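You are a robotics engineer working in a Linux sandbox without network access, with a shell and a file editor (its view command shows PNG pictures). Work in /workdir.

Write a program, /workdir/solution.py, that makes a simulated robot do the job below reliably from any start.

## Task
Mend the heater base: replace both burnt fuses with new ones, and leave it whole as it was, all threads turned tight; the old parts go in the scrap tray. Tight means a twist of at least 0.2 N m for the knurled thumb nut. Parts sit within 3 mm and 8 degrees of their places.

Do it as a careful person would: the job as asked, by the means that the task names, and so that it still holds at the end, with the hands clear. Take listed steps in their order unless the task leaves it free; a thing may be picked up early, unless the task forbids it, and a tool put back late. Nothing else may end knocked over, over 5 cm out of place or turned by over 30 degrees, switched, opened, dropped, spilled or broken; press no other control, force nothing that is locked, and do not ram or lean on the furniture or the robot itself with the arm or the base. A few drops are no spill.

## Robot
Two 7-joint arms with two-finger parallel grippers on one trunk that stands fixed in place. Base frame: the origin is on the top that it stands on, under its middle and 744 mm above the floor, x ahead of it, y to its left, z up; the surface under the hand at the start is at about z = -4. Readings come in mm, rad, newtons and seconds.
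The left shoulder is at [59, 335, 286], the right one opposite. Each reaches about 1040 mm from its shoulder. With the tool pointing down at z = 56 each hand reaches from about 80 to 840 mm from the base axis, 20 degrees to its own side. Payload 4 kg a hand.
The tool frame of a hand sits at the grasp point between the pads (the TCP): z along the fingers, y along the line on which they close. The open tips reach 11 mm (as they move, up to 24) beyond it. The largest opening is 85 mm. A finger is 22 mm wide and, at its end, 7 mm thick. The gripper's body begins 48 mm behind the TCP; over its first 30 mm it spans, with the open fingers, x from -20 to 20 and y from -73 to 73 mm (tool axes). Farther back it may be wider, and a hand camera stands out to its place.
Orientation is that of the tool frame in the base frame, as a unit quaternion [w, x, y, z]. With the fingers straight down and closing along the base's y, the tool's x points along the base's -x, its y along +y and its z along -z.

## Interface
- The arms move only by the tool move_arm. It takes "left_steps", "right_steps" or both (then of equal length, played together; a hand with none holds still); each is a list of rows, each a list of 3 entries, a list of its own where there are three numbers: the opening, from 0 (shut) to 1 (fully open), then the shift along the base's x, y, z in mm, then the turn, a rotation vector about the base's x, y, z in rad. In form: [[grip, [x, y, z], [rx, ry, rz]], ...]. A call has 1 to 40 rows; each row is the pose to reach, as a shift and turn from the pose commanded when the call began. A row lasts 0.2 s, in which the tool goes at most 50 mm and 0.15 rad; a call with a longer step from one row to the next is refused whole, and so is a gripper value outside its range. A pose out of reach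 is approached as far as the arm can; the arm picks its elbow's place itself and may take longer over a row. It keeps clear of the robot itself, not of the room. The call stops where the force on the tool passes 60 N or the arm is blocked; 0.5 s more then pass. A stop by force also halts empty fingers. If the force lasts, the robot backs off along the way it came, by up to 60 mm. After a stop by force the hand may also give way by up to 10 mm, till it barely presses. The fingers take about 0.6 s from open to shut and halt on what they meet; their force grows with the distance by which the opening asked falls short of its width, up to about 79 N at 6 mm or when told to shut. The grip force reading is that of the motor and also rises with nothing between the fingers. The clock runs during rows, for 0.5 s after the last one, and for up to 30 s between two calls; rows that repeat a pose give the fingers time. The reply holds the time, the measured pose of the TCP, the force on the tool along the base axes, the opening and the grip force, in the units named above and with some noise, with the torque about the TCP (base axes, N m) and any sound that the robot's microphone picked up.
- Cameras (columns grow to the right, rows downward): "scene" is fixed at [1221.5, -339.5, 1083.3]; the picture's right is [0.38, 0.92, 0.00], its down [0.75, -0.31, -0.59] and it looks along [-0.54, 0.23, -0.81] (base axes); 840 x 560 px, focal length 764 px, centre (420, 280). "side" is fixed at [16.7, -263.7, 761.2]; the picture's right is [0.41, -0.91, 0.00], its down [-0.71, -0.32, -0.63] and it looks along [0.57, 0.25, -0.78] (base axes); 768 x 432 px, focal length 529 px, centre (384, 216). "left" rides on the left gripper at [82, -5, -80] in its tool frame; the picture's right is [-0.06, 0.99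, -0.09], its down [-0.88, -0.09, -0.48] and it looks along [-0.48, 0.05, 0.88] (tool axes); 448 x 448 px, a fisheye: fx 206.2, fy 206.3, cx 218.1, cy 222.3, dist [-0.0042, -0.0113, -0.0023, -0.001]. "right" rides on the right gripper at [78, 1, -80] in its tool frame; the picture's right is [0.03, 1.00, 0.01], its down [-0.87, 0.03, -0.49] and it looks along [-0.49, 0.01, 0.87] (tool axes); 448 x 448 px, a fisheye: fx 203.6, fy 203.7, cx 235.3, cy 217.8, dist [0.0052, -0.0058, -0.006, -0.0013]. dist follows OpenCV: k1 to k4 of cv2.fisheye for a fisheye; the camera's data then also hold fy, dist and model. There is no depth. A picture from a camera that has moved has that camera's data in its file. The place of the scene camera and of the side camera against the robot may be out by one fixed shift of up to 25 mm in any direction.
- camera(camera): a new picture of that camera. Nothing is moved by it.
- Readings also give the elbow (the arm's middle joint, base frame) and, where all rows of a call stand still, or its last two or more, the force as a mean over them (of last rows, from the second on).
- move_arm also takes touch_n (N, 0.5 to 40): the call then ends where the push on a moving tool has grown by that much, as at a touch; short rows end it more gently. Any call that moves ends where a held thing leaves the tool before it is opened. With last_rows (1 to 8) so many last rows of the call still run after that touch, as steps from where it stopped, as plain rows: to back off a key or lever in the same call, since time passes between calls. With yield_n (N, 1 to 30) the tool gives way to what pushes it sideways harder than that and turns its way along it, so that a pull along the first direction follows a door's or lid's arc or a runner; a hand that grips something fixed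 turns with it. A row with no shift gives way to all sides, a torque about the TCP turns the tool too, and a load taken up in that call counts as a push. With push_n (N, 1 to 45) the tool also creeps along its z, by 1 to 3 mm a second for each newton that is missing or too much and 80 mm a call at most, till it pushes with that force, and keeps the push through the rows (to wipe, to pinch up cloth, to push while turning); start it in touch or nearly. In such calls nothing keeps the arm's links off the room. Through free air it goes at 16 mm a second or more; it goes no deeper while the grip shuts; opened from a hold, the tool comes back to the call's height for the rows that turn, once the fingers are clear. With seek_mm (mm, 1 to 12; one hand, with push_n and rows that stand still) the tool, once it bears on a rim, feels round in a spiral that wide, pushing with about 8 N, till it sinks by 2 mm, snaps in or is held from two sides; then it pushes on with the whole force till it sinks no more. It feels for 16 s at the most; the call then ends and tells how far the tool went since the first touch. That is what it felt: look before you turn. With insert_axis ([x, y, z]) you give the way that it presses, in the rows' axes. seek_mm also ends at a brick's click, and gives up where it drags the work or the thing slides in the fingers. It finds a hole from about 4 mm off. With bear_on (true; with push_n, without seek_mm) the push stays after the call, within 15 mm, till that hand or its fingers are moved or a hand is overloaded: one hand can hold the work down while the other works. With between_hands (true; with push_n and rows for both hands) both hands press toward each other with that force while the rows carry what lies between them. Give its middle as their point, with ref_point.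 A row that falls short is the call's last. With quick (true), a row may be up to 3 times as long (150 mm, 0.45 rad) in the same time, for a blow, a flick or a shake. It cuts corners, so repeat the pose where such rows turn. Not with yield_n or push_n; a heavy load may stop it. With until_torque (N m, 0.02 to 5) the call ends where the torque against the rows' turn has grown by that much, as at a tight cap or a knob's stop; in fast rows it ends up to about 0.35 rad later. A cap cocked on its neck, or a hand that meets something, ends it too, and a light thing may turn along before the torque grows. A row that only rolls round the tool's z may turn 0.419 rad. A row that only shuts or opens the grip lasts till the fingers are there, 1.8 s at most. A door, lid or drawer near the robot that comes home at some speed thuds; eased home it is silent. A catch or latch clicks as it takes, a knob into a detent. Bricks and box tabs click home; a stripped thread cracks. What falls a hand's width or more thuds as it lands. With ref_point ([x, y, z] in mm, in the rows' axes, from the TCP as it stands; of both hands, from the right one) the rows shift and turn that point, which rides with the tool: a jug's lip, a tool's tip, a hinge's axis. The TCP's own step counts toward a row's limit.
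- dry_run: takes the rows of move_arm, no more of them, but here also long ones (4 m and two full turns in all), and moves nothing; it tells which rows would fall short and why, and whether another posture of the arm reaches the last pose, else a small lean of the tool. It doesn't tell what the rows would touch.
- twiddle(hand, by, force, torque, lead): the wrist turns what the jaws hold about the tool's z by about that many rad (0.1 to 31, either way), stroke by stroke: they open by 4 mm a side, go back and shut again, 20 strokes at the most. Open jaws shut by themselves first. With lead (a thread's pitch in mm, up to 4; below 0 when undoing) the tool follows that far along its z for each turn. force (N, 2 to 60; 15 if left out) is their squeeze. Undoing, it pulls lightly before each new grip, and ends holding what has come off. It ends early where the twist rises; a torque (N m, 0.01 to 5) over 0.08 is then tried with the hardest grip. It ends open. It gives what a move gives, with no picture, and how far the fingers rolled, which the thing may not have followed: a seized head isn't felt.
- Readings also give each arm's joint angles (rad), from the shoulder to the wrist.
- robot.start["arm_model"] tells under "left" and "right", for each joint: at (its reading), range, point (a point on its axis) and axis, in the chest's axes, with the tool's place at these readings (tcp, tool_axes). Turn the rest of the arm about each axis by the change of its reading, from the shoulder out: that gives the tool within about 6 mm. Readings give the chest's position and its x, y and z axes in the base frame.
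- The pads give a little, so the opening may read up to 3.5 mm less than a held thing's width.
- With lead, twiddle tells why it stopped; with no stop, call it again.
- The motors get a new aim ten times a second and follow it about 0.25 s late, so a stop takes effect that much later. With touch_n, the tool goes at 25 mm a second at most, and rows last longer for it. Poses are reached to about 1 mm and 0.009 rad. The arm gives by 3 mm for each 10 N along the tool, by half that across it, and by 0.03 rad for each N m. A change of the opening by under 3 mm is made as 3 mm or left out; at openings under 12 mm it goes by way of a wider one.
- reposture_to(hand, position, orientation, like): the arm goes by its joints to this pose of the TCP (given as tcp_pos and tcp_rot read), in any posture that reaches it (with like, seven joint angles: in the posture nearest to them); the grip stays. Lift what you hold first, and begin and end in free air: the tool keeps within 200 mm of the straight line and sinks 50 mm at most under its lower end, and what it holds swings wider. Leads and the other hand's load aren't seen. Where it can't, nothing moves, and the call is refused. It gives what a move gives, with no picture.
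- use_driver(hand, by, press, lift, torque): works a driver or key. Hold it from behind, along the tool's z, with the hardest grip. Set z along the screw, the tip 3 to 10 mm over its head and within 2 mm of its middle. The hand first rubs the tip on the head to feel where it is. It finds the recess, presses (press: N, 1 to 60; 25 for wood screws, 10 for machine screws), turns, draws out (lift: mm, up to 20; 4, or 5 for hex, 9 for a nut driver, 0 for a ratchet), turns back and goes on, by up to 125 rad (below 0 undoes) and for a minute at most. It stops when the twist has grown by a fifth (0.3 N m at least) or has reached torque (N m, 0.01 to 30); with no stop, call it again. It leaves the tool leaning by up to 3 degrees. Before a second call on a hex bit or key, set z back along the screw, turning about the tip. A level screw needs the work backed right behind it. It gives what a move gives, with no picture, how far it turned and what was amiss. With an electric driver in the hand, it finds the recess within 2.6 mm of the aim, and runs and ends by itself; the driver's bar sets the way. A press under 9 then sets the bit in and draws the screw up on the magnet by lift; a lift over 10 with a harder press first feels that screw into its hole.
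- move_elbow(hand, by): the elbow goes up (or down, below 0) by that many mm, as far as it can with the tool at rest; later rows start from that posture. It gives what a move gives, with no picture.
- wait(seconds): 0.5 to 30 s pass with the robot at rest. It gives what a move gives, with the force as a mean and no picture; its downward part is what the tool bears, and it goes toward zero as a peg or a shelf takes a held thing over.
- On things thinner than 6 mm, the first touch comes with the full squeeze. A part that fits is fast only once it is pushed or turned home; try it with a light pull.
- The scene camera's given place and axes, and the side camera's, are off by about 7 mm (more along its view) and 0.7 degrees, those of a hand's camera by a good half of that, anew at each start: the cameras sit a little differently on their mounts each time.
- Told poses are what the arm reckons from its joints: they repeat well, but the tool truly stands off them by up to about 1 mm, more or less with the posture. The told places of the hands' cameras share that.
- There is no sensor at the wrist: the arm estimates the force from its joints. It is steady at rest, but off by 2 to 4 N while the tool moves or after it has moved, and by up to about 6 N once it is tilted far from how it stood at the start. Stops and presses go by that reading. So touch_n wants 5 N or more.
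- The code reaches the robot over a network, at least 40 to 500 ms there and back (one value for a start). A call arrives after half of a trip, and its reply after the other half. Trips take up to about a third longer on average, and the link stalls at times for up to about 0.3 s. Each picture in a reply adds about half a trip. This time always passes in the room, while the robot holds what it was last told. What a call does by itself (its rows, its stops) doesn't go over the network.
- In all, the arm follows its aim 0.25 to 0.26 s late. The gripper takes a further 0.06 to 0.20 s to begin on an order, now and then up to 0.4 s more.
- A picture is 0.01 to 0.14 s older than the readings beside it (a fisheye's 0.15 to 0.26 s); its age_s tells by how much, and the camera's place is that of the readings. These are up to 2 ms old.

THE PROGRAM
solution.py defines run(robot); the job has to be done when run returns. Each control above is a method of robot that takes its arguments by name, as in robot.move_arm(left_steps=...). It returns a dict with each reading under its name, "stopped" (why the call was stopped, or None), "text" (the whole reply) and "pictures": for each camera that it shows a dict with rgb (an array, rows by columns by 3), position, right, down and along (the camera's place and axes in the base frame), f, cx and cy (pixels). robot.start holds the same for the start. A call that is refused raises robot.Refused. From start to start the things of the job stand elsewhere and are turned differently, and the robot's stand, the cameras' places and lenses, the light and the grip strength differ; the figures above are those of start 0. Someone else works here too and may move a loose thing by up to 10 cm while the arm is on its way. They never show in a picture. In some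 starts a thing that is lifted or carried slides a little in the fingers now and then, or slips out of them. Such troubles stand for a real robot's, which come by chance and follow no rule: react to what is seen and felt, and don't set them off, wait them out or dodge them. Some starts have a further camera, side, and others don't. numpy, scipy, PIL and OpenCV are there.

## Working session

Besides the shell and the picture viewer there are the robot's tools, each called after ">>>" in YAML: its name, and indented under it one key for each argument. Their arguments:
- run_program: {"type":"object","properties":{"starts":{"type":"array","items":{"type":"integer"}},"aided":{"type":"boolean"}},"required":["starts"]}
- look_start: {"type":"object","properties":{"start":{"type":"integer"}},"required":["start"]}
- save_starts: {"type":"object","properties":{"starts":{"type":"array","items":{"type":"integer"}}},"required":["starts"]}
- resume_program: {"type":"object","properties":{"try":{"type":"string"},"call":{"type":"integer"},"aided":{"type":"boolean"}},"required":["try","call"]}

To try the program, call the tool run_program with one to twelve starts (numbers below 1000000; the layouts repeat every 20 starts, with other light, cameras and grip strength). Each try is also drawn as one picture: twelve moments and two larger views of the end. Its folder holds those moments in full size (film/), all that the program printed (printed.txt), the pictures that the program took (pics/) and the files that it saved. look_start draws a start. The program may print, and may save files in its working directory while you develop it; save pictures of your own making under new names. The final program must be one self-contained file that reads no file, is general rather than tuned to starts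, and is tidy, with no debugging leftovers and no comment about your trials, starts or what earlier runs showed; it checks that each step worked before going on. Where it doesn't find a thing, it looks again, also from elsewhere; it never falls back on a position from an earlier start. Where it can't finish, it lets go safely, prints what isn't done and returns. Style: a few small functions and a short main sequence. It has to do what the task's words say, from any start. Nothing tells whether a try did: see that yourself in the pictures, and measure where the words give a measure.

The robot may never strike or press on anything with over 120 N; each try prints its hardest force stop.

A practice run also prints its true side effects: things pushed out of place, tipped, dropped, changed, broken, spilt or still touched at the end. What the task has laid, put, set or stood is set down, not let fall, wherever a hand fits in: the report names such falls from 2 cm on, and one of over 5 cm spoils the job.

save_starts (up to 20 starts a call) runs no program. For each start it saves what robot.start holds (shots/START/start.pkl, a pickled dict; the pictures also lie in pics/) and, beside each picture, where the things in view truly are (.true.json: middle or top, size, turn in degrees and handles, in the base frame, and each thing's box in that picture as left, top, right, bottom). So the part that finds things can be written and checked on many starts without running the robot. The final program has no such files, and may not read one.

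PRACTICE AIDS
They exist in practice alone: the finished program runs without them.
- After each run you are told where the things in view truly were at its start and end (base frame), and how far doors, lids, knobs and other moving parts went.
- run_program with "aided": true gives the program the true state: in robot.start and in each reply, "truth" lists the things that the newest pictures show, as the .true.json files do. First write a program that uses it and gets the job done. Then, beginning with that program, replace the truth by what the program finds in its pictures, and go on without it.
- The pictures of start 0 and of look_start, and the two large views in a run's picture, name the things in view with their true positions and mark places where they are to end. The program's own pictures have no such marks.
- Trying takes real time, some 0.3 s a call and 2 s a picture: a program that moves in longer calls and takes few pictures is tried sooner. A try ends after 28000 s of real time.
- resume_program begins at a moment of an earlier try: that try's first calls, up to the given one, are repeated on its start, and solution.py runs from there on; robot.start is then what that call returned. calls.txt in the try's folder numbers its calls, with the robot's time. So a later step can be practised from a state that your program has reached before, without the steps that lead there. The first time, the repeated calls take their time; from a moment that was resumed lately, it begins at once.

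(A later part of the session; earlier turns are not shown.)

```bash
cd /workdir && sed -n 1,420p p3_job.py
```

```text
# ---------------------------------------------------------------- finding the small parts

PITCHES = (0.0, 0.2, -0.2, 0.35, -0.35, 0.5, 0.65)
ANY_YAW = np.arange(12) * np.pi / 6


@dataclass(eq=False)
class Part:
    """A small part. It is gripped across its x, with the fingertips at tips over its foot."""
    name: str
    stuff: str
    outline: np.ndarray
    tips: float
    lead_in: float           # how far it slides into its seat
    seat: tuple
    seated: bool = True
    round: bool = False
    place: Place = None      # where it lies loose
    astray: bool = False     # it may lie anywhere in the heater
    fallen: bool = False     # it may have turned over
    toppled: bool = False    # it has turned over
    missed: tuple = ()       # yaws at which the fingers missed it
    hold: np.ndarray = None  # while it is held: its foot in the tool frame
    twist: float = 0.0       # and its yaw against the tool's

    size = property(lambda self: self.outline.max(0) * [2, 2, 1])

    def grip_point(self, place):
        return place.points(self.tips * UP) + FINGER_TIP * UP

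    def fit(self, view, place, reaches):
        return align(view, [(self.outline, self.stuff)], place, reaches)

    def lose(self, place=None):
        self.place, self.seated, self.astray, self.fallen, self.toppled = place, False, True, True, False


def fuses(name, stuff, seated):
    return [Part(name, stuff, grid([-9, 9], [-12, 12], [0, 18]), 8.5, 6, (0, y, 32), seated) for y in (-24, 24)]


def across(yaw):
    """The yaws at which the fingers close along the x of a thing with that yaw."""
    return np.r_[yaw - np.pi / 2, yaw + np.pi / 2]


def best_tool(room, arms, point, yaws, pitches=(0.0,), least=-np.inf, drawback=lambda tool: 0):
    """The arm and tool axes that reach point(tool) most easily with at least that clearance, or None."""
    tools = np.array([downward(yaw, pitch) for pitch in pitches for yaw in yaws])
    drawbacks = 10 * abs(tools[:, 2, 0]) + [drawback(tool) for tool in tools]
    points, choices = np.array([point(tool) for tool in tools]), []
    for arm in arms:
        (low, low_reached), (high, high_reached) = (arm.solve(points + rise * UP, tools) for rise in (0, HOVER))
        below, above = room.clearance(arm, low), room.clearance(arm, high)
        cost = (drawbacks + 0.3 * np.linalg.norm(high - arm.joints, axis=1) + 0.1 * high[:, 6] ** 2
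                - 0.5 * np.minimum(above, 12) - 0.5 * np.clip(below, -10, 5) + 5 * (arm is not room.fitter))
        fit = low_reached & high_reached & (below > least) & (above > -10)
        choices += [(cost[k], arm, tools[k]) for k in np.flatnonzero(fit)]
    return min(choices, key=lambda choice: choice[0])[1:] if choices else None


def namesakes(room, part):
    """The other parts of the same colour whose places are known, with those places."""
    return [(other, room.seat(other) if other.seated else other.place) for other in room.parts
            if other is not part and other.stuff == part.stuff and (other.seated or other.place)]


def sightings(room, view, part):
    """Places on the bench or in the tray where the view shows something like the part, the likeliest first."""
    width, length, height = part.size * room.heater.scale
    found = [(round(around, 1), room.on_bench(patch)) for patch, area, around
             in patches(view, part.stuff, room.heater.foot[2] + height / 2, room.tall_distance)
             if around > 0.2 and 0.6 * height * length < area < (width + 1.6 * height) * (length + 0.4 * height)
             and all(patch.distance(place) > 15 for _, place in namesakes(room, part))]
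    return [place for _, place in sorted(found, key=lambda sighting: -sighting[0])]


def groove_up(view, place):
    """Whether the top of a new fuse shows its capsule, as a middle line that isn't blue."""
    lines = view.shows("blue", place.points(grid(np.arange(-7, 8), [-3, -1, 1, 3], 16))).reshape(15, 4).mean(1)
    log("groove", round(lines[5:10].min() / lines.max(), 2))
    return lines[5:10].min() < 0.5 * lines.max()


def examine(view, part, seen):
    """The exact place of a part that is seen from right above. Notes whether it has visibly toppled."""
    fits = [part.fit(view, replace(seen, yaw=seen.yaw + yaw), [6, 4, 3, 3]) for yaw in ANY_YAW[:6]]
    place, share = max(fits, key=lambda fit: fit[1])
    log("close", part.name, place, round(share, 2), truth(part.name, place), "patch", truth(part.name, seen))
    if part.stuff == "blue":
        part.toppled = not groove_up(view, place)
        return place
    part.toppled = part.stuff == "brass" and part.fallen and share < 0.55
    return seen if part.toppled else place


def close_look(room, part, guess):
    """The place of the part, if it lies near the guess."""
    def stance(tool):
        return guess.foot + 65 * UP - 40 * tool[:, 0] * [1, 1, 0]

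    for _ in range(3):
        choice = best_tool(room, room.arms, stance, ANY_YAW, PITCHES, 0)
        if not choice:
            break
        arm, tool = choice
        arm.approach(stance(tool) + HOVER * UP, tool)
        view = arm.look()
        seen = min(sightings(room, view, part), key=guess.distance, default=None)
        if not seen or guess.distance(seen) > 150:
            break
        if guess.distance(seen) < 30:
            return examine(view, part, seen).facing_like(guess)
        guess = seen
    return None


def looks(room):
    """Views of the bench: the latest ones, those of the fixed cameras, then new ones from all over."""
    yield from room.views[:4]
    yield from room.fixed_views()
    for arm in room.arms:
        spots = arm.ring(np.linspace(-1.0, 1.0, 4), [320, 560], 300)
        for spot in spots[arm.elbow_room(spots) > 12]:
            with suppress(Trouble):
                arm.approach(spot, arm.easy_tools(spot))
            yield arm.look()
        yield from room.fixed_views()


def rummage(room, part):
    """The place of the part if it has fallen into the heater: there views from all sides show its colour."""
    cells = room.heater.points(grid(np.linspace(-142, 72, 86), np.linspace(-77, 77, 62), np.linspace(5, 80, 30)))
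    views = room.fitter.look_round(room.heater.points([-35, 0, 200]))
    solid = np.min([view.shows(part.stuff, cells) for view in views], 0)
    for other, place in namesakes(room, part):
        solid *= (abs(place.local(cells)) > other.size / 2 + 2)[:, :2].any(1)
    density = ndimage.uniform_filter(solid.reshape(86, 62, 30), 7).ravel()
    log("rummage", density.max())
    if density.max() < 0.3:
        return None
    near = np.linalg.norm(cells - cells[density.argmax()], axis=1) < part.size[1]
    lump = cloud_place(cells[near & (solid > 0.3) & (density > 0.4 * density.max())])
    place = replace(lump, scale=room.heater.scale).at(-part.size[2] / 2 * UP)
    log("rummage", part.name, place, room.heater.local(place.foot), truth(part.name, place))
    part.astray = True
    return place


def findings(room, part):
    """Seek a loose part, giving a place or None for each try: where it was last, then wherever its like shows."""
    if part.astray:
        yield rummage(room, part)
    part.astray, tried = False, []
    guesses = (guess for view in looks(room) for guess in sightings(room, view, part)[:2])
    for guess in chain([part.place] if part.place else [], guesses):
        if all(guess.distance(other) > 30 for other in tried):
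            tried.append(guess)
            yield close_look(room, part, guess)
    yield rummage(room, part)


def locate(room, part):
    """Find a loose part. If no camera shows it, it may be back in its seat, so that is tried next."""
    seat, place = room.seat(part), next(filter(None, findings(room, part)), None)
    part.seated = not place or (place.distance(seat) < 4 and place.foot[2] < seat.foot[2] + 10
                                and (part.round or abs(place.facing_like(seat).yaw - seat.yaw) < 0.2))
    part.place = None if part.seated else place
    if part.seated:
        raise Trouble("it is back in its seat" if place else "it is not found")


# ---------------------------------------------------------------- taking and setting down

ROLL_FROM, ROLL_TO = 0.9, -0.5


def free_spots(room, arms, near):
    """Bare pieces of bench at which all these arms work at ease, those near the given point first."""
    spots = FIELD + room.heater.foot[2] * UP
    bare = np.any([ndimage.minimum_filter(view.shows("bench", spots), 11) > 0.3
                   for view in room.views + room.fixed_views()], 0) & (spots[..., 0] > 60)
    spots = spots[::3, ::3][bare[::3, ::3]]
    if not len(spots):
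        raise Trouble("there is no room on the bench")
    lying = [np.linalg.norm(spots - part.place.foot, axis=1) - 40 for part in room.parts if part.place]
    strain = np.maximum(48 - np.min([room.distance(spots), *lying], 0), 0)
    for arm in arms:
        reach = np.linalg.norm((spots - arm.shoulder)[:, :2], axis=1)
        strain += np.maximum(abs(reach - 480) - 190, 0) + np.maximum(25 - arm.elbow_room(spots + 80 * UP), 0)
    return spots[np.argsort(np.linalg.norm(spots - near, axis=1) + 20 * strain)[:60]]


def set_down(arm, place, tool):
    part, point = arm.load, place.foot - tool @ arm.load.hold
    arm.approach(point + HOVER * UP, tool)
    if not arm.lower(point, tool, 2, beyond=25) or arm.position[2] > point[2] + 8 + part.size[1] / 2:
        raise Trouble("it did not come to rest")
    part.place = place
    arm.release()


def set_aside(room, part, pitch=None):
    """Set the held part on the bench where the fitter gets at it, as it was taken unless a pitch is given.

    One that has fallen is set so that there is room to roll it over.
    """
    def rollable(yaw):
        return best_tool(room, [room.fitter], lambda tool: spot + 30 * UP, [yaw + part.twist], [ROLL_FROM], 4)

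    arm = next(arm for arm in room.arms if arm.load)
    for spot in free_spots(room, {arm, room.fitter}, (arm.position + room.heater.foot) / 2):
        yaws = [yaw for yaw in heading(arm.tool) + ANY_YAW if not (part.fallen or part.toppled) or rollable(yaw)]
        choice = yaws and best_tool(room, [arm], lambda tool: spot + 12 * UP - tool @ part.hold, yaws,
                                    [pitch or np.arcsin(arm.tool[2, 0])], 0)
        if choice:
            return set_down(arm, room.on_bench(Place(spot, heading(choice[1]) + part.twist)), choice[1])
    raise Trouble("there is no place to set it down")


def grasp(arm, tool, part, place, point, width, play=2.5):
    """From over the point, go down, grip the part where it has that width (give or take the play), and lift it."""
    arm.grip(width + 12)
    if arm.lower(point, tool, part.size[2] - part.tips):
        arm.shift(arm.position + (fingertip(width - 5) - fingertip(arm.opening) + 0.5) * UP)
    arm.grip(max(width - play - 2, 0))
    if not arm.holding or abs(arm.width - width) > play:
        part.missed += (heading(tool),)
        if part.seated:
            part.lose()
        arm.release()
        raise Trouble("the fingers missed it")
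    part.seated, part.astray, part.missed, part.place = False, False, (), None
    part.hold = (place.foot - arm.position) @ arm.tool * [1, 0, 1]
    part.twist = np.pi / 2 * round((place.yaw - heading(tool)) / (np.pi / 2))
    arm.load = part
    arm.rise(part.lead_in + 4, HOVER)


def grasp_squarely(arm, tool, part, place):
    grasp(arm, tool, part, place, part.grip_point(place), part.size[0] * place.scale)
    part.fallen = False


def bite(room, part, tool):
    """How poorly the tool grips a part that lies anyhow, with the best point for the TCP and the width there."""
    frame = Place(part.place.foot, heading(tool))
    x, y, _ = (part.place.cloud @ turn(frame.yaw * UP)).T
    tried = sum(10 * np.exp(-5 * wrapped(frame.yaw - yaw, np.pi) ** 2) for yaw in part.missed)
    bites = []
    for shift in np.ptp(x) * np.linspace(-0.35, 0.35, 7):
        between = y[abs(x - shift) < 11]
        middle, width = frame.at([shift, (between.min() + between.max()) / 2, 0]), np.ptp(between) + 3
        fingers = middle.points(grid(np.linspace(-12, 12, 9), np.linspace(-1, 1, 21) * (width / 2 + 14), 0))
        floor = max(room.relief(fingers).max(), frame.foot[2])
        tips = np.r_[middle.foot[:2] + 9 * tool[:2, 2], floor + 2 + 11 * abs(tool[2, 0])]
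        bites.append((floor + abs(shift) / 2 + width / 3 + tried, tips - fingertip(width - 5) * tool[:, 2], width))
    return min(bites, key=lambda bite: bite[0])


def rearrange(room, part, rolling_yaws):
    """Bring a part that lies badly to a better spot, with either arm. A toppled one is rolled on to its next face."""
    def choose(yaws, pitches, least):
        return best_tool(room, room.arms, lambda tool: bite(room, part, tool)[1], yaws, pitches, least,
                         lambda tool: bite(room, part, tool)[0])

    rolling = part.toppled and not part.missed and choose(rolling_yaws, [ROLL_FROM], 0)
    choice = rolling or choose(part.place.yaw + np.arange(24) * np.pi / 12, PITCHES, -60 if part.astray else -14)
    if not choice:
        raise Trouble("it can't be gripped where it lies")
    arm, tool = choice
    _, point, width = bite(room, part, tool)
    log("rearrange", bool(rolling), arm.side, point, "yaw %.0f pitch %.2f width %.0f" % (np.degrees(heading(tool)), np.arcsin(tool[2, 0]), width))
    arm.approach(point + HOVER * UP, tool)
    grasp(arm, tool, part, part.place, point, width, FULL_OPENING)
    set_aside(room, part, ROLL_TO if rolling else None)


def feel_top(arm, tool, part, place):
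    """Press the fingertips on the part, clear of stud and collar; tell by how much its top is too high."""
    top = place.points([0, max(part.size[1] / 2 - 18, 0), part.size[2]]) + FINGER_TIP * UP
    arm.grip(21 * place.scale if part.round else 0)
    arm.approach(top + 45 * UP, tool)
    arm.lower(top, tool, 4, beyond=6)
    excess = arm.position[2] - top[2]
    log("feel", part.name, round(excess, 1))
    arm.rise(5, HOVER)
    return excess


def pick_up(arm, tool, part):
    """Go over a part that lies well, look once more, and lift it."""
    arm.grip(40)
    arm.approach(part.grip_point(part.place) + HOVER * UP, tool)
    place, share = part.fit(arm.look(), part.place, [8, 5, 3, 3])
    log("again", part.name, place, round(share, 2), truth(part.name, place))
    if share < 0.5:
        part.missed += (heading(tool),)
        raise Trouble("it is not seen where it lay")
    grasp_squarely(arm, tool if part.round else turn((place.yaw - part.place.yaw) * UP) @ tool, part, place)


def take(room, part):
    """Get a loose part into the fitter's hand, held as it goes into its seat."""
    for _ in range(10):
        locate(room, part)
        yaws = part.place.yaw + (ANY_YAW if part.round and not part.toppled else ANY_YAW[:1])
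        if not (part.astray or part.toppled or part.missed):
            choice = best_tool(room, [room.fitter], lambda tool: part.grip_point(part.place), across(yaws), least=0)
            if choice and part.fallen and part.stuff == "brass":
                part.toppled = abs(feel_top(*choice, part, part.place)) > 3.5
            if choice and not part.toppled:
                return pick_up(*choice, part)
        rearrange(room, part, yaws)
    raise Trouble("it does not come to lie well")


def tray_shift(room):
    """Find the tray afresh, and tell how far it has moved."""
    before, (found, score) = room.tray, search([room.fitter.look()], TRAY)
    log("tray", found, score, truth("tray", found))
    if score > 0.3:
        room.tray = replace(room.on_bench(found), scale=found.scale).facing_like(before)
    return before.distance(found)


def scrap(room, part):
    """Set the held part into its half of the tray."""
    arm, half, shift = room.fitter, [0, np.sign(part.seat[1]) * 25, 3.5], np.inf
    for _ in range(5):
        choice = best_tool(room, [arm], lambda tool: room.tray.points(half) - tool @ part.hold, ANY_YAW, PITCHES, -5)
        if not choice:
            raise Trouble("the tray is out of reach")
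        if shift < 10:
            break
        arm.approach(room.tray.points(half) - choice[1] @ part.hold + HOVER * UP, choice[1])
        shift = tray_shift(room)
    set_down(arm, room.tray.at(half), choice[1])
    tray_shift(room)
    if (abs(room.tray.local(part.place.foot)[:2]) > [50, 64]).any():
        raise Trouble("it is not in the tray")


# ---------------------------------------------------------------- the seats

def hover_over_seat(room, point, yaws):
    """Bring the fitter's hand over point(tool), measure the heater's place from there, and give the tool axes."""
    arm, before = room.fitter, room.heater
    choice = best_tool(room, [arm], point, yaws)
    if not choice:
        raise Trouble("the heater is out of reach")
    arm.approach(point(choice[1]) + HOVER * UP, choice[1])
    place, share = align(arm.look(), HEATER_BODY, before, [5, 3, 3])
    log("heater", before.local(place.foot)[:2], round(share, 2))
    if share > 0.2:
        room.heater = place
    return turn((room.heater.yaw - before.yaw) * UP) @ choice[1]


def unseat(room, part):
    if part.round:
        return unscrew(room, part)
    room.fitter.grip(40)
    tool = hover_over_seat(room, lambda tool: part.grip_point(room.seat(part)), across(room.heater.yaw))
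    grasp_squarely(room.fitter, tool, part, room.seat(part))


def offer(room, part, yaws, allowance):
    """Lower the held part and push it till it rests on its seat, or at most by the allowance over it."""
    def point(tool):
        return room.seat(part).foot - tool @ part.hold

    arm, tool = room.fitter, hover_over_seat(room, point, yaws)
    arm.lower(point(tool), tool, part.lead_in, beyond=2)
    log("fit", part.name, (arm.position - point(tool)) @ turn(room.heater.yaw * UP))
    rests = arm.shift(arm.position - 12 * UP, step=2, touch_n=2 * TOUCH)
    log("fit", part.name, (arm.position - point(tool)) @ turn(room.heater.yaw * UP))
    if not rests or arm.position[2] > point(tool)[2] + allowance:
        raise Trouble("it did not go into its seat")
    part.seated, arm.load = True, None
    return tool


def insert(room, part):
    """Set the held part into its seat, and feel on its top that it is home."""
    tool = offer(room, part, across(room.heater.yaw), 4)
    room.fitter.release()
    if abs(feel_top(room.fitter, tool, part, room.seat(part))) > 2:
        part.lose()
        raise Trouble("it does not sit right")


# ---------------------------------------------------------------- the thumb nut

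NUT_OPENING = 40


def stroke(room, nut, way, **options):
    """Grip the nut anew and turn it by two rad, to undo it (way 1) or to do it up (-1); tell whether it resisted."""
    arm = room.fitter
    arm.grip(NUT_OPENING)
    arm.screw(wrapped(heading(arm.easy_tools(arm.position)) - heading(arm.tool)) - way)
    arm.grip(0)
    if arm.width < 15:
        nut.lose()
        arm.release()
        raise Trouble("it is not on its stud")
    return arm.screw(2 * way, **options)


def comes_off(room):
    """Lift the gripped nut a little, and see whether the heater stays behind. If not, go back."""
    arm = room.fitter
    arm.shift(arm.position + 7 * UP, step=2.5)
    view = arm.look()
    stayed, lifted = (align(view, HEATER_BODY, room.heater.at(height * UP), [3, 3])[1] for height in (0, 7))
    log("lift test", round(stayed, 2), round(lifted, 2))
    if stayed <= lifted:
```

```bash
cd /workdir && sed -n 421,900p p3_job.py; cat dbg.py; cat build.sh
```

```text
        arm.shift(arm.position - 7 * UP, step=2.5)
    return stayed > lifted


def unscrew(room, nut):
    def point(tool):
        return nut.grip_point(room.seat(nut)) + 3 * UP

    arm = room.fitter
    arm.grip(NUT_OPENING)
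    tool = hover_over_seat(room, point, [heading(arm.easy_tools(room.heater.foot))])
    if arm.lower(point(tool), tool, nut.lead_in):
        raise Trouble("the fingers met it")
    for count in range(1, 49):
        at_end = stroke(room, nut, 1, until_torque=0.5 if count > 3 else 3)
        if (at_end or nut.fallen or count >= 24 and count % 6 == 0) and comes_off(room):
            nut.seated, nut.astray, nut.hold, arm.load = False, False, FINGER_TIP * UP, nut
            return arm.rise(nut.lead_in, 45)
    raise Trouble("it does not come off")


def tighten(arm):
    """Turn the nut on in small steps till the twist that it holds at rest is well over what is asked.

    The first three steps are made with open fingers, to learn what the wrist reads by itself.
    """
    twists = []
    for step in range(12):
        arm.grip(0 if step >= 3 else NUT_OPENING)
        arm.screw(-0.05)
        twists.append(arm.reading("moment")[2])
        if step >= 5 and np.mean(twists[-3:]) - np.mean(twists[:3]) > 0.38:
            break
    log("twists", np.array(twists))
    return np.mean(sorted(twists[3:])[-3:]) - np.mean(twists[:3]) > 0.28


def screw_on(room, nut):
    """Set the nut on its stud, turn it tight, and feel on its top that it has gone all the way down."""
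    arm = room.fitter
    tool = offer(room, nut, [heading(arm.easy_tools(room.heater.foot))], 10.5)
    arm.screw(-1)
    arm.grip(NUT_OPENING)
    arm.shift(np.r_[arm.position[:2], nut.grip_point(room.seat(nut))[2] + 2])
    tight = any(stroke(room, nut, -1, until_torque=0.5) and tighten(arm) for _ in range(30)) or tighten(arm)
    arm.release()
    if abs(feel_top(arm, tool, nut, room.seat(nut))) > 2.5:
        raise Trouble("it is not down on the clamp bar")
    if not tight:
        print("not sure: the fingers slip on the thumb nut before it is felt to be tight")


# ---------------------------------------------------------------- the job

def survey(room):
    """Find the large things and choose the arm that does the fitting."""
    def strain(arm):
        to_heater, to_tray = (np.linalg.norm((thing.foot - arm.shoulder)[:2]) for thing in (room.heater, room.tray))
        cramped = max(50 - arm.elbow_room(room.heater.foot + 150 * UP)[0], 0)
        return (to_heater - 490) ** 2 + 0.2 * (to_tray - 490) ** 2 + 10 * cramped ** 2

    views = [View(name, picture) for name, picture in room.robot.start["pictures"].items()]
    for arm in room.arms:
        arm.straighten()
        views.append(arm.look())
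    room.heater, room.tray = search(views, HEATER)[0], search(views, TRAY)[0]
    room.leaflet = search(views, LEAFLET, facing=room.heater.foot)[0]
    log(room.heater, room.tray, room.leaflet)
    room.fitter = min(room.arms, key=strain)


def measure(room):
    """Feel the bench's height, and calibrate the fitter's camera on the heater."""
    arm = room.fitter
    views = [view for height in (230, 125) for view in arm.look_round(room.heater.foot + height * UP)]
    room.leaflet = refine(views[:3], LEAFLET, room.leaflet)[0]
    spot = free_spots(room, [arm], room.heater.foot)[0] + FINGER_TIP * UP
    arm.grip(25)
    arm.approach(spot + (HOVER + 20) * UP, arm.easy_tools(spot))
    if not arm.lower(spot, arm.tool, 20, beyond=35):
        raise Trouble("the bench was not felt")
    room.heater.foot[2] = room.tray.foot[2] = arm.position[2] - FINGER_TIP
    arm.shift(arm.position + (HOVER + 20) * UP)
    room.heater, arm.mount = calibrate(views, refine(views[:3], HEATER, room.heater)[0])
    for view in views:
        view.mount = arm.mount
    log(room.heater, arm.mount, room.leaflet, truth("clamp", room.heater))


def free_hands(room):
    """Let go of what is fixed, come up, and set down what is carried."""
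    for arm in room.arms:
        if arm.holding and not arm.load:
            arm.release()
        if arm.position[2] < 115 and room.clearance(arm, arm.joints[None])[0] < 15:
            arm.rise(25, HOVER)
        if arm.load:
            set_aside(room, arm.load)


def move(room, part, put):
    """Take a part and put it. After any trouble, begin again from where the part is then."""
    for _ in range(12):
        try:
            free_hands(room)
            (unseat if part.seated else take)(room, part)
            return put(room, part)
        except Trouble as trouble:
            print(f"{part.name}: {trouble}")
    raise Trouble(f"the {part.name} could not be moved")


def run(robot):
    nut = Part("thumb nut", "brass", np.r_[circle(12.8, 12), circle(12.8, 15)], 3, 15, (0, 0, 53), round=True)
    bar = Part("clamp bar", "brass", grid([-12.4, 12.4], [-37.7, 37.7], [9, 12]), 2.5, 24, (0, 0, 41))
    burnt, new = fuses("burnt fuse", "burnt", True), fuses("new fuse", "blue", False)
    room = Room(robot, [nut, bar, *burnt, *new])
    steps = [(nut, set_aside), (bar, set_aside), *((fuse, scrap) for fuse in burnt),
             *((fuse, insert) for fuse in new), (bar, insert), (nut, screw_on)]
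    try:
        survey(room)
        measure(room)
        while steps:
            move(room, *steps[0])
            del steps[0]
        room.fitter.rise(5, 60)
        room.fitter.look()
    except Trouble as trouble:
        print(f"stopped, as {trouble}; not done:", ", ".join(f"{put.__name__} {part.name}" for part, put in steps))
        with suppress(Trouble):
            free_hands(room)


# ---- DEBUG
import builtins
DROP, DROPS, SEED = 0.35, 1, 1
_LOG = open('log.txt', 'w')
def log(*a): builtins.print(*a, file=_LOG, flush=True)
def print(*a): log('>>>', *a); builtins.print('#%d' % SPY.n, *a)
class Spy:
    def __init__(s, robot): s.r = robot; s.start = robot.start; s.Refused = robot.Refused; s.n = 0; s.truth = robot.start.get('truth'); s.rng = np.random.default_rng(SEED + int(robot.start['pictures']['scene']['rgb'][::9, ::9].sum())); s.drops = []
    def drop(s, arm, kw):
        d = np.array(kw['position']) - arm.position; L = np.linalg.norm(d) + 1e-6; n = max(1, int(s.rng.uniform(0, min(L, 150)) / 15))
        if 'offer' in str([f.name for f in __import__('traceback').extract_stack()]): n = min(30, max(1, int(s.rng.uniform(0, L) / 15)))
        rows = [[(arm.opening if k <= n else arm.width + 14) / 85, (d / L * min(15 * k, L)).tolist(), [0, 0, 0]] for k in range(1, n + 4)]
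        rows += [[arm.opening / 85, rows[-1][1], [0, 0, 0]]] * 3
        log('DROP', arm.load.name, arm.position + rows[n + 1][1])
        return s.r.move_arm(**{arm.side + '_steps': rows})
    def __getattr__(s, name):
        def call(**kw):
            import sys
            s.n += 1
            f = sys._getframe(1); who = []
            while f and f.f_code.co_name not in ('run', '_run'): who.append(f.f_code.co_name); f = f.f_back
            arm = sys._getframe(1).f_locals.get('self')
            try:
                if name == 'reposture_to' and getattr(arm, 'load', None) and s.rng.random() < DROP and s.drops.count(arm.load) < DROPS and 'rearrange' not in who:
                    s.drops.append(arm.load); r = s.drop(arm, kw)
                else: r = getattr(s.r, name)(**kw)
            except s.Refused as e:
                log('#%d %s REFUSED %s' % (s.n, name, e)); raise
            if name == 'camera':
                s.truth = r.get('truth'); log('#%d pic %s %s' % (s.n, kw['camera'], '<'.join(who[:4]))); return r
            k = kw.get('hand') or ('left' if 'left_steps' in kw else 'right')
            extra = [l for l in r['text'].split('\n') if not l.startswith(('left_', 'right_', 'chest', 't:')) and 'joints allow' not in l]
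            extra = ' | '.join(extra).replace('the force on the tool changed by as much as was asked; the commanded pose now lies on the row\'s line, as far along as the tool got', 'TOUCH')
            log('#%d %s %s t%.0f' % (s.n, k[0], '<'.join(who[:4]), r['t']), r[k + '_tcp_pos'], 'F', r[k + '_ft_force'], 'Mz', r[k + '_moment'][2], 'w', r[k + '_grip_width'], r[k + '_finger_force'], 'q3,7', r[k + '_joint angles'][2::4], extra)
            return r
        return call
_run = run
def run(robot):
    global SPY
    SPY = Spy(robot)
    try: _run(SPY)
    except Exception as e:
        import traceback; log(traceback.format_exc()); print('CRASH', repr(e))
np.set_printoptions(suppress=True, precision=2, linewidth=200)
Place.__repr__ = lambda s: '<%s %.1f %.3f>' % (s.foot, np.degrees(s.yaw), s.scale)
def truth(name, place):
    T = [t for t in (SPY.truth or []) if name in t['name'] and 'centre' in t]
    if not T: return ''
    t = min(T, key=lambda t: np.linalg.norm((t['centre'] - place.foot)[:2]))
    return 'ERR %s %.0f tilt %s' % ((place.foot - t['centre'])[:2], np.degrees(wrapped(place.yaw - np.radians(t['yaw']), np.pi)), t.get('tilt'))
def save(room):
    log('STATE', repr(dict(heater=(room.heater.foot.tolist(), float(room.heater.yaw), float(room.heater.scale)), side=room.fitter.side, mount=room.fitter.mount.tolist())))
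cd /workdir && cat p1_vision.py p2_motion.py p3_job.py dbg.py > solution.py && python -c "import ast;ast.parse(open('solution.py').read())"
```

```bash
cd /workdir && sed -i 's/^DROP, DROPS, SEED = .*/DROP, DROPS, SEED = 0, 1, 1/' dbg.py && sh build.sh && grep -n "^DROP" solution.py
```

```text
1224:DROP, DROPS, SEED = 0, 1, 1
```

>>> run_program:
  starts: [80,81,82,83,84,85,86,87,88,89,90,91]

```text
start 80: the program ran to its end; ended at 894 s after 446 calls; force stops 0; side effects: none; picture: runs/020_start80/film.png
truly, at the start (base frame, mm): clamp bar middle [567.0, 16.0, 41.0], turned 0.0 degrees; new fuse middle [234.0, -56.0, 4.0], turned 105.0 degrees; new fuse middle [418.0, 138.0, 4.0], turned 160.0 degrees; knurled thumb nut middle [567.0, 16.0, 55.0], turned -109.0 degrees; scrap tray top [807.0, -125.0, -1.0], turned 21.0 degrees; leaflet middle [557.0, 295.0, 135.0], turned 4.0 degrees; coffee maker heater base middle [533.0, 16.0, 34.0], turned 0.0 degrees
truly, at the end (base frame, mm): clamp bar middle [568.0, 16.0, 41.0], turned -1.0 degrees; new fuse middle [567.0, -7.0, 35.0], turned 179.0 degrees; new fuse middle [567.0, 39.0, 35.0], turned 180.0 degrees; knurled thumb nut middle [567.0, 16.0, 54.0], turned 43.0 degrees; burnt fuse middle [793.0, -104.0, 8.0], turned -60.0 degrees; burnt fuse middle [818.0, -146.0, 8.0], turned -90.0 degrees; scrap tray top [807.0, -125.0, -1.0], turned 21.0 degrees; coffee maker heater base middle [533.0, 16.0, 34.0], turned -1.0 degrees; leaflet middle [557.0, 295.0, 135.0], turned 4.0 degrees; scrap tray middle [807.0, -125.0, 10.0], turned 21.0 degrees

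start 81: the program ran to its end; ended at 889 s after 440 calls; force stops 0; side effects: none; picture: runs/020_start81/film.png
truly, at the start (base frame, mm): clamp bar middle [222.0, 23.0, 46.0], turned -146.0 degrees; new fuse middle [298.0, -94.0, 5.0], turned -115.0 degrees; new fuse middle [508.0, 202.0, 5.0], turned -31.0 degrees; knurled thumb nut middle [222.0, 23.0, 61.0], turned 128.0 degrees; burnt fuse middle [208.0, 45.0, 39.0], turned -146.0 degrees; burnt fuse middle [236.0, 2.0, 39.0], turned -146.0 degrees; scrap tray top [117.0, -183.0, 0.0], turned -149.0 degrees; leaflet middle [425.0, -210.0, 122.0], turned -150.0 degrees; coffee maker heater base middle [253.0, 44.0, 39.0], turned -146.0 degrees
truly, at the end (base frame, mm): clamp bar middle [222.0, 23.0, 46.0], turned -147.0 degrees; new fuse middle [208.0, 45.0, 39.0], turned -146.0 degrees; new fuse middle [237.0, 3.0, 39.0], turned 34.0 degrees; knurled thumb nut middle [222.0, 24.0, 60.0], turned -16.0 degrees; burnt fuse middle [108.0, -160.0, 9.0], turned -90.0 degrees; burnt fuse middle [131.0, -202.0, 9.0], turned -90.0 degrees; scrap tray top [117.0, -183.0, 0.0], turned -149.0 degrees; coffee maker heater base middle [253.0, 44.0, 39.0], turned -146.0 degrees; leaflet middle [425.0, -210.0, 122.0], turned -150.0 degrees; scrap tray middle [117.0, -183.0, 11.0], turned -149.0 degrees

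start 82: the program ran to its end; ended at 880 s after 467 calls; force stops 0; side effects: none; picture: runs/020_start82/film.png
truly, at the start (base frame, mm): clamp bar middle [217.0, -52.0, 48.0], turned -122.0 degrees; new fuse middle [264.0, 202.0, 9.0], turned -169.0 degrees; new fuse middle [171.0, 112.0, 9.0], turned 123.0 degrees; knurled thumb nut middle [217.0, -52.0, 62.0], turned -122.0 degrees; burnt fuse middle [196.0, -39.0, 42.0], turned -122.0 degrees; burnt fuse middle [238.0, -65.0, 42.0], turned -122.0 degrees; scrap tray top [135.0, -236.0, 3.0], turned -126.0 degrees; leaflet middle [444.0, -205.0, 136.0], turned -129.0 degrees; coffee maker heater base middle [237.0, -21.0, 41.0], turned -122.0 degrees
truly, at the end (base frame, mm): clamp bar middle [217.0, -52.0, 48.0], turned -123.0 degrees; new fuse middle [238.0, -65.0, 42.0], turned -123.0 degrees; knurled thumb nut middle [217.0, -52.0, 62.0], turned 175.0 degrees; burnt fuse middle [159.0, -252.0, 13.0], turned -90.0 degrees; burnt fuse middle [120.0, -222.0, 13.0], turned -90.0 degrees; scrap tray top [135.0, -236.0, 3.0], turned -126.0 degrees; coffee maker heater base middle [237.0, -21.0, 41.0], turned -123.0 degrees; scrap tray middle [135.0, -236.0, 14.0], turned -126.0 degrees; leaflet middle [444.0, -205.0, 136.0], turned -129.0 degrees

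start 83: the program ran to its end; ended at 781 s after 416 calls; force stops 0; side effects: none; picture: runs/020_start83/film.png
truly, at the start (base frame, mm): clamp bar middle [428.0, 23.0, 46.0], turned -174.0 degrees; new fuse middle [508.0, 146.0, 8.0], turned -86.0 degrees; new fuse middle [620.0, -56.0, 8.0], turned -34.0 degrees; knurled thumb nut middle [428.0, 23.0, 60.0], turned -40.0 degrees; burnt fuse middle [426.0, 47.0, 40.0], turned -174.0 degrees; scrap tray top [156.0, 77.0, 4.0], turned 179.0 degrees; leaflet middle [495.0, -209.0, 135.0], turned -176.0 degrees; coffee maker heater base middle [462.0, 27.0, 39.0], turned -174.0 degrees; scrap tray middle [156.0, 77.0, 15.0], turned 179.0 degrees
truly, at the end (base frame, mm): clamp bar middle [428.0, 24.0, 46.0], turned -174.0 degrees; new fuse middle [426.0, 47.0, 40.0], turned 6.0 degrees; new fuse middle [430.0, 0.0, 40.0], turned 6.0 degrees; knurled thumb nut middle [428.0, 24.0, 59.0], turned -67.0 degrees; burnt fuse middle [152.0, 52.0, 12.0], turned -150.0 degrees; burnt fuse middle [154.0, 107.0, 12.0], turned -150.0 degrees; scrap tray top [156.0, 77.0, 4.0], turned 179.0 degrees; coffee maker heater base middle [462.0, 27.0, 39.0], turned -174.0 degrees; leaflet middle [495.0, -209.0, 135.0], turned -176.0 degrees; scrap tray middle [156.0, 77.0, 15.0], turned 179.0 degrees

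start 84: the program ran to its end; ended at 840 s after 416 calls; force stops 0; side effects: none; picture: runs/020_start84/film.png
truly, at the start (base frame, mm): clamp bar middle [290.0, 80.0, 38.0], turned -139.0 degrees; new fuse middle [526.0, 295.0, 2.0], turned 7.0 degrees; new fuse middle [494.0, 106.0, 2.0], turned -4.0 degrees; knurled thumb nut middle [290.0, 80.0, 51.0], turned 46.0 degrees; burnt fuse middle [275.0, 98.0, 33.0], turned -139.0 degrees; scrap tray top [146.0, -54.0, -2.0], turned -132.0 degrees; leaflet middle [517.0, -80.0, 135.0], turned -141.0 degrees; coffee maker heater base middle [315.0, 102.0, 32.0], turned -139.0 degrees; scrap tray middle [146.0, -54.0, 9.0], turned -132.0 degrees
truly, at the end (base frame, mm): clamp bar middle [288.0, 80.0, 38.0], turned -140.0 degrees; new fuse middle [303.0, 63.0, 33.0], turned 40.0 degrees; new fuse middle [274.0, 98.0, 32.0], turned 40.0 degrees; knurled thumb nut middle [289.0, 80.0, 51.0], turned -128.0 degrees; burnt fuse middle [168.0, -68.0, 6.0], turned -150.0 degrees; burnt fuse middle [125.0, -36.0, 6.0], turned 120.0 degrees; scrap tray top [146.0, -54.0, -2.0], turned -132.0 degrees; coffee maker heater base middle [315.0, 102.0, 32.0], turned -140.0 degrees; scrap tray middle [146.0, -54.0, 9.0], turned -132.0 degrees; leaflet middle [517.0, -80.0, 135.0], turned -141.0 degrees

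start 85: the program ran to its end; ended at 974 s after 514 calls; force stops 0; side effects: none; picture: runs/020_start85/film.png
truly, at the start (base frame, mm): clamp bar middle [336.0, 182.0, 49.0], turned -136.0 degrees; new fuse middle [355.0, 399.0, 8.0], turned 42.0 degrees; new fuse middle [524.0, 420.0, 8.0], turned -61.0 degrees; knurled thumb nut middle [336.0, 183.0, 63.0], turned -136.0 degrees; burnt fuse middle [318.0, 201.0, 42.0], turned -136.0 degrees; scrap tray top [139.0, 127.0, 2.0], turned -117.0 degrees; leaflet middle [476.0, 27.0, 122.0], turned -141.0 degrees; coffee maker heater base middle [363.0, 209.0, 42.0], turned -136.0 degrees; scrap tray middle [139.0, 127.0, 13.0], turned -117.0 degrees
truly, at the end (base frame, mm): clamp bar middle [334.0, 183.0, 49.0], turned -136.0 degrees; new fuse middle [317.0, 201.0, 42.0], turned 44.0 degrees; new fuse middle [353.0, 164.0, 42.0], turned 44.0 degrees; knurled thumb nut middle [335.0, 183.0, 63.0], turned -6.0 degrees; burnt fuse middle [158.0, 119.0, 12.0], turned -150.0 degrees; burnt fuse middle [119.0, 138.0, 12.0], turned -150.0 degrees; scrap tray top [139.0, 127.0, 2.0], turned -117.0 degrees; coffee maker heater base middle [362.0, 209.0, 42.0], turned -136.0 degrees; leaflet middle [476.0, 27.0, 122.0], turned -141.0 degrees; scrap tray middle [139.0, 127.0, 13.0], turned -117.0 degrees
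#312 new fuse: it slipped out of the fingers

start 86: the program ran to its end; ended at 943 s after 438 calls; force stops 0; side effects: none; picture: runs/020_start86/film.png
truly, at the start (base frame, mm): clamp bar middle [348.0, 89.0, 44.0], turned -144.0 degrees; new fuse middle [638.0, 25.0, 8.0], turned 123.0 degrees; new fuse middle [565.0, 120.0, 8.0], turned 33.0 degrees; knurled thumb nut middle [348.0, 89.0, 59.0], turned 86.0 degrees; burnt fuse middle [334.0, 107.0, 39.0], turned -144.0 degrees; burnt fuse middle [361.0, 70.0, 39.0], turned -144.0 degrees; scrap tray top [226.0, -47.0, 3.0], turned -110.0 degrees; leaflet middle [461.0, -182.0, 125.0], turned -134.0 degrees; coffee maker heater base middle [375.0, 108.0, 38.0], turned -144.0 degrees; scrap tray middle [226.0, -47.0, 14.0], turned -110.0 degrees
truly, at the end (base frame, mm): clamp bar middle [348.0, 88.0, 44.0], turned -144.0 degrees; new fuse middle [334.0, 107.0, 39.0], turned 36.0 degrees; new fuse middle [361.0, 70.0, 39.0], turned 36.0 degrees; knurled thumb nut middle [347.0, 89.0, 57.0], turned -78.0 degrees; burnt fuse middle [255.0, -53.0, 12.0], turned -180.0 degrees; burnt fuse middle [201.0, -36.0, 12.0], turned -150.0 degrees; scrap tray top [226.0, -47.0, 3.0], turned -110.0 degrees; coffee maker heater base middle [375.0, 108.0, 38.0], turned -144.0 degrees; scrap tray middle [226.0, -47.0, 14.0], turned -110.0 degrees; leaflet middle [461.0, -182.0, 125.0], turned -134.0 degrees

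start 87: the program ran to its end; ended at 1010 s after 447 calls; force stops 0; side effects: none; picture: runs/020_start87/film.png
truly, at the start (base frame, mm): clamp bar middle [418.0, 41.0, 42.0], turned -167.0 degrees; new fuse middle [604.0, 158.0, 4.0], turned 100.0 degrees; new fuse middle [452.0, -70.0, 4.0], turned -173.0 degrees; knurled thumb nut middle [418.0, 41.0, 58.0], turned 122.0 degrees; burnt fuse middle [412.0, 65.0, 36.0], turned -167.0 degrees; scrap tray top [173.0, -61.0, -1.0], turned -163.0 degrees; leaflet middle [460.0, -217.0, 134.0], turned -164.0 degrees; coffee maker heater base middle [452.0, 49.0, 36.0], turned -167.0 degrees; scrap tray middle [173.0, -61.0, 10.0], turned -163.0 degrees
truly, at the end (base frame, mm): clamp bar middle [417.0, 42.0, 42.0], turned -168.0 degrees; new fuse middle [412.0, 65.0, 36.0], turned 12.0 degrees; new fuse middle [422.0, 18.0, 36.0], turned 12.0 degrees; knurled thumb nut middle [417.0, 41.0, 56.0], turned 91.0 degrees; burnt fuse middle [186.0, -89.0, 8.0], turned 180.0 degrees; burnt fuse middle [168.0, -41.0, 8.0], turned -180.0 degrees; scrap tray top [173.0, -61.0, -1.0], turned -163.0 degrees; coffee maker heater base middle [452.0, 49.0, 36.0], turned -168.0 degrees; leaflet middle [460.0, -217.0, 134.0], turned -164.0 degrees; scrap tray middle [173.0, -61.0, 10.0], turned -163.0 degrees
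#252 new fuse: it is not seen where it lay

start 88: the program ran to its end; ended at 1461 s after 755 calls; force stops 0; side effects: none; picture: runs/020_start88/film.png
truly, at the start (base frame, mm): clamp bar middle [206.0, 4.0, 45.0], turned -133.0 degrees; new fuse middle [191.0, 293.0, 6.0], turned 170.0 degrees; new fuse middle [258.0, 236.0, 6.0], turned 50.0 degrees; knurled thumb nut middle [206.0, 4.0, 58.0], turned -133.0 degrees; burnt fuse middle [189.0, 21.0, 39.0], turned -133.0 degrees; burnt fuse middle [224.0, -13.0, 39.0], turned -133.0 degrees; scrap tray top [90.0, -108.0, 1.0], turned -133.0 degrees; leaflet middle [363.0, -182.0, 124.0], turned -149.0 degrees; coffee maker heater base middle [231.0, 30.0, 38.0], turned -133.0 degrees; scrap tray middle [90.0, -108.0, 12.0], turned -133.0 degrees
truly, at the end (base frame, mm): clamp bar middle [206.0, 3.0, 45.0], turned -134.0 degrees; new fuse middle [223.0, -13.0, 39.0], turned 46.0 degrees; new fuse middle [189.0, 21.0, 39.0], turned 46.0 degrees; knurled thumb nut middle [206.0, 4.0, 58.0], turned 133.0 degrees; burnt fuse middle [111.0, -123.0, 10.0], turned 150.0 degrees; burnt fuse middle [77.0, -92.0, 10.0], turned -90.0 degrees; scrap tray top [90.0, -108.0, 1.0], turned -133.0 degrees; coffee maker heater base middle [231.0, 30.0, 38.0], turned -134.0 degrees; scrap tray middle [90.0, -108.0, 12.0], turned -133.0 degrees; leaflet middle [363.0, -182.0, 124.0], turned -149.0 degrees
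#137 thumb nut: it slipped out of the fingers
#151 thumb nut: the fingers missed it
#165 thumb nut: the fingers missed it
#179 thumb nut: the fingers missed it
#193 thumb nut: the fingers missed it
#207 thumb nut: the fingers missed it
#223 thumb nut: the fingers missed it
#237 thumb nut: the fingers missed it
#251 thumb nut: the fingers missed it
#265 thumb nut: the fingers missed it
#626 thumb nut: it slipped out of the fingers

start 89: the program ran to its end; ended at 864 s after 456 calls; force stops 0; side effects: none; picture: runs/020_start89/film.png
truly, at the start (base frame, mm): clamp bar middle [349.0, -6.0, 35.0], turned -93.0 degrees; new fuse middle [589.0, 226.0, -1.0], turned -90.0 degrees; new fuse middle [435.0, 168.0, -1.0], turned -117.0 degrees; knurled thumb nut middle [349.0, -6.0, 48.0], turned -93.0 degrees; burnt fuse middle [372.0, -7.0, 30.0], turned -93.0 degrees; scrap tray top [238.0, -252.0, -6.0], turned -129.0 degrees; coffee maker heater base middle [351.0, 28.0, 29.0], turned -93.0 degrees; leaflet middle [645.0, -24.0, 115.0], turned -87.0 degrees; scrap tray middle [238.0, -252.0, 4.0], turned -129.0 degrees
truly, at the end (base frame, mm): clamp bar middle [349.0, -7.0, 35.0], turned -94.0 degrees; new fuse middle [372.0, -8.0, 30.0], turned -94.0 degrees; knurled thumb nut middle [349.0, -6.0, 48.0], turned -6.0 degrees; burnt fuse middle [257.0, -270.0, 3.0], turned -120.0 degrees; burnt fuse middle [221.0, -235.0, 3.0], turned -150.0 degrees; scrap tray top [238.0, -252.0, -6.0], turned -129.0 degrees; coffee maker heater base middle [351.0, 27.0, 29.0], turned -94.0 degrees; leaflet middle [645.0, -24.0, 115.0], turned -87.0 degrees; scrap tray middle [238.0, -252.0, 4.0], turned -129.0 degrees

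start 90: the program ran to its end; ended at 866 s after 453 calls; force stops 0; side effects: none; picture: runs/020_start90/film.png
truly, at the start (base frame, mm): clamp bar middle [332.0, 84.0, 37.0], turned -132.0 degrees; new fuse middle [295.0, -27.0, 1.0], turned -104.0 degrees; new fuse middle [602.0, 280.0, 1.0], turned 148.0 degrees; knurled thumb nut middle [332.0, 84.0, 50.0], turned -132.0 degrees; burnt fuse middle [315.0, 99.0, 31.0], turned -132.0 degrees; scrap tray top [151.0, -99.0, -4.0], turned -103.0 degrees; coffee maker heater base middle [354.0, 109.0, 31.0], turned -132.0 degrees; leaflet middle [609.0, -1.0, 118.0], turned -128.0 degrees; scrap tray middle [151.0, -99.0, 7.0], turned -103.0 degrees
truly, at the end (base frame, mm): clamp bar middle [331.0, 84.0, 37.0], turned -132.0 degrees; new fuse middle [314.0, 99.0, 31.0], turned -132.0 degrees; new fuse middle [349.0, 68.0, 32.0], turned -132.0 degrees; knurled thumb nut middle [332.0, 84.0, 50.0], turned 153.0 degrees; burnt fuse middle [176.0, -92.0, 5.0], turned -150.0 degrees; burnt fuse middle [130.0, -83.0, 5.0], turned 150.0 degrees; scrap tray top [151.0, -99.0, -4.0], turned -103.0 degrees; coffee maker heater base middle [354.0, 109.0, 31.0], turned -132.0 degrees; leaflet middle [609.0, -1.0, 118.0], turned -128.0 degrees; scrap tray middle [151.0, -99.0, 7.0], turned -103.0 degrees

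start 91: the program ran to its end; ended at 845 s after 430 calls; force stops 0; side effects: none; picture: runs/020_start91/film.png
truly, at the start (base frame, mm): clamp bar middle [232.0, 56.0, 49.0], turned -122.0 degrees; new fuse middle [393.0, 223.0, 9.0], turned -70.0 degrees; new fuse middle [387.0, 61.0, 9.0], turned -74.0 degrees; knurled thumb nut middle [232.0, 56.0, 65.0], turned -164.0 degrees; burnt fuse middle [210.0, 70.0, 43.0], turned -122.0 degrees; burnt fuse middle [253.0, 43.0, 43.0], turned -122.0 degrees; scrap tray top [95.0, -122.0, 4.0], turned -157.0 degrees; leaflet middle [495.0, -42.0, 140.0], turned -123.0 degrees; coffee maker heater base middle [251.0, 88.0, 42.0], turned -122.0 degrees
truly, at the end (base frame, mm): clamp bar middle [231.0, 56.0, 49.0], turned -123.0 degrees; new fuse middle [252.0, 43.0, 43.0], turned -122.0 degrees; new fuse middle [210.0, 69.0, 43.0], turned -122.0 degrees; knurled thumb nut middle [231.0, 56.0, 63.0], turned 50.0 degrees; burnt fuse middle [96.0, -92.0, 13.0], turned -90.0 degrees; burnt fuse middle [108.0, -139.0, 13.0], turned -30.0 degrees; scrap tray top [95.0, -122.0, 4.0], turned -157.0 degrees; coffee maker heater base middle [251.0, 87.0, 42.0], turned -122.0 degrees; leaflet middle [495.0, -42.0, 140.0], turned -123.0 degrees; scrap tray middle [95.0, -122.0, 15.0], turned -157.0 degrees
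#154 clamp bar: it slipped out of the fingers
#160 clamp bar: it is back in its seat
```

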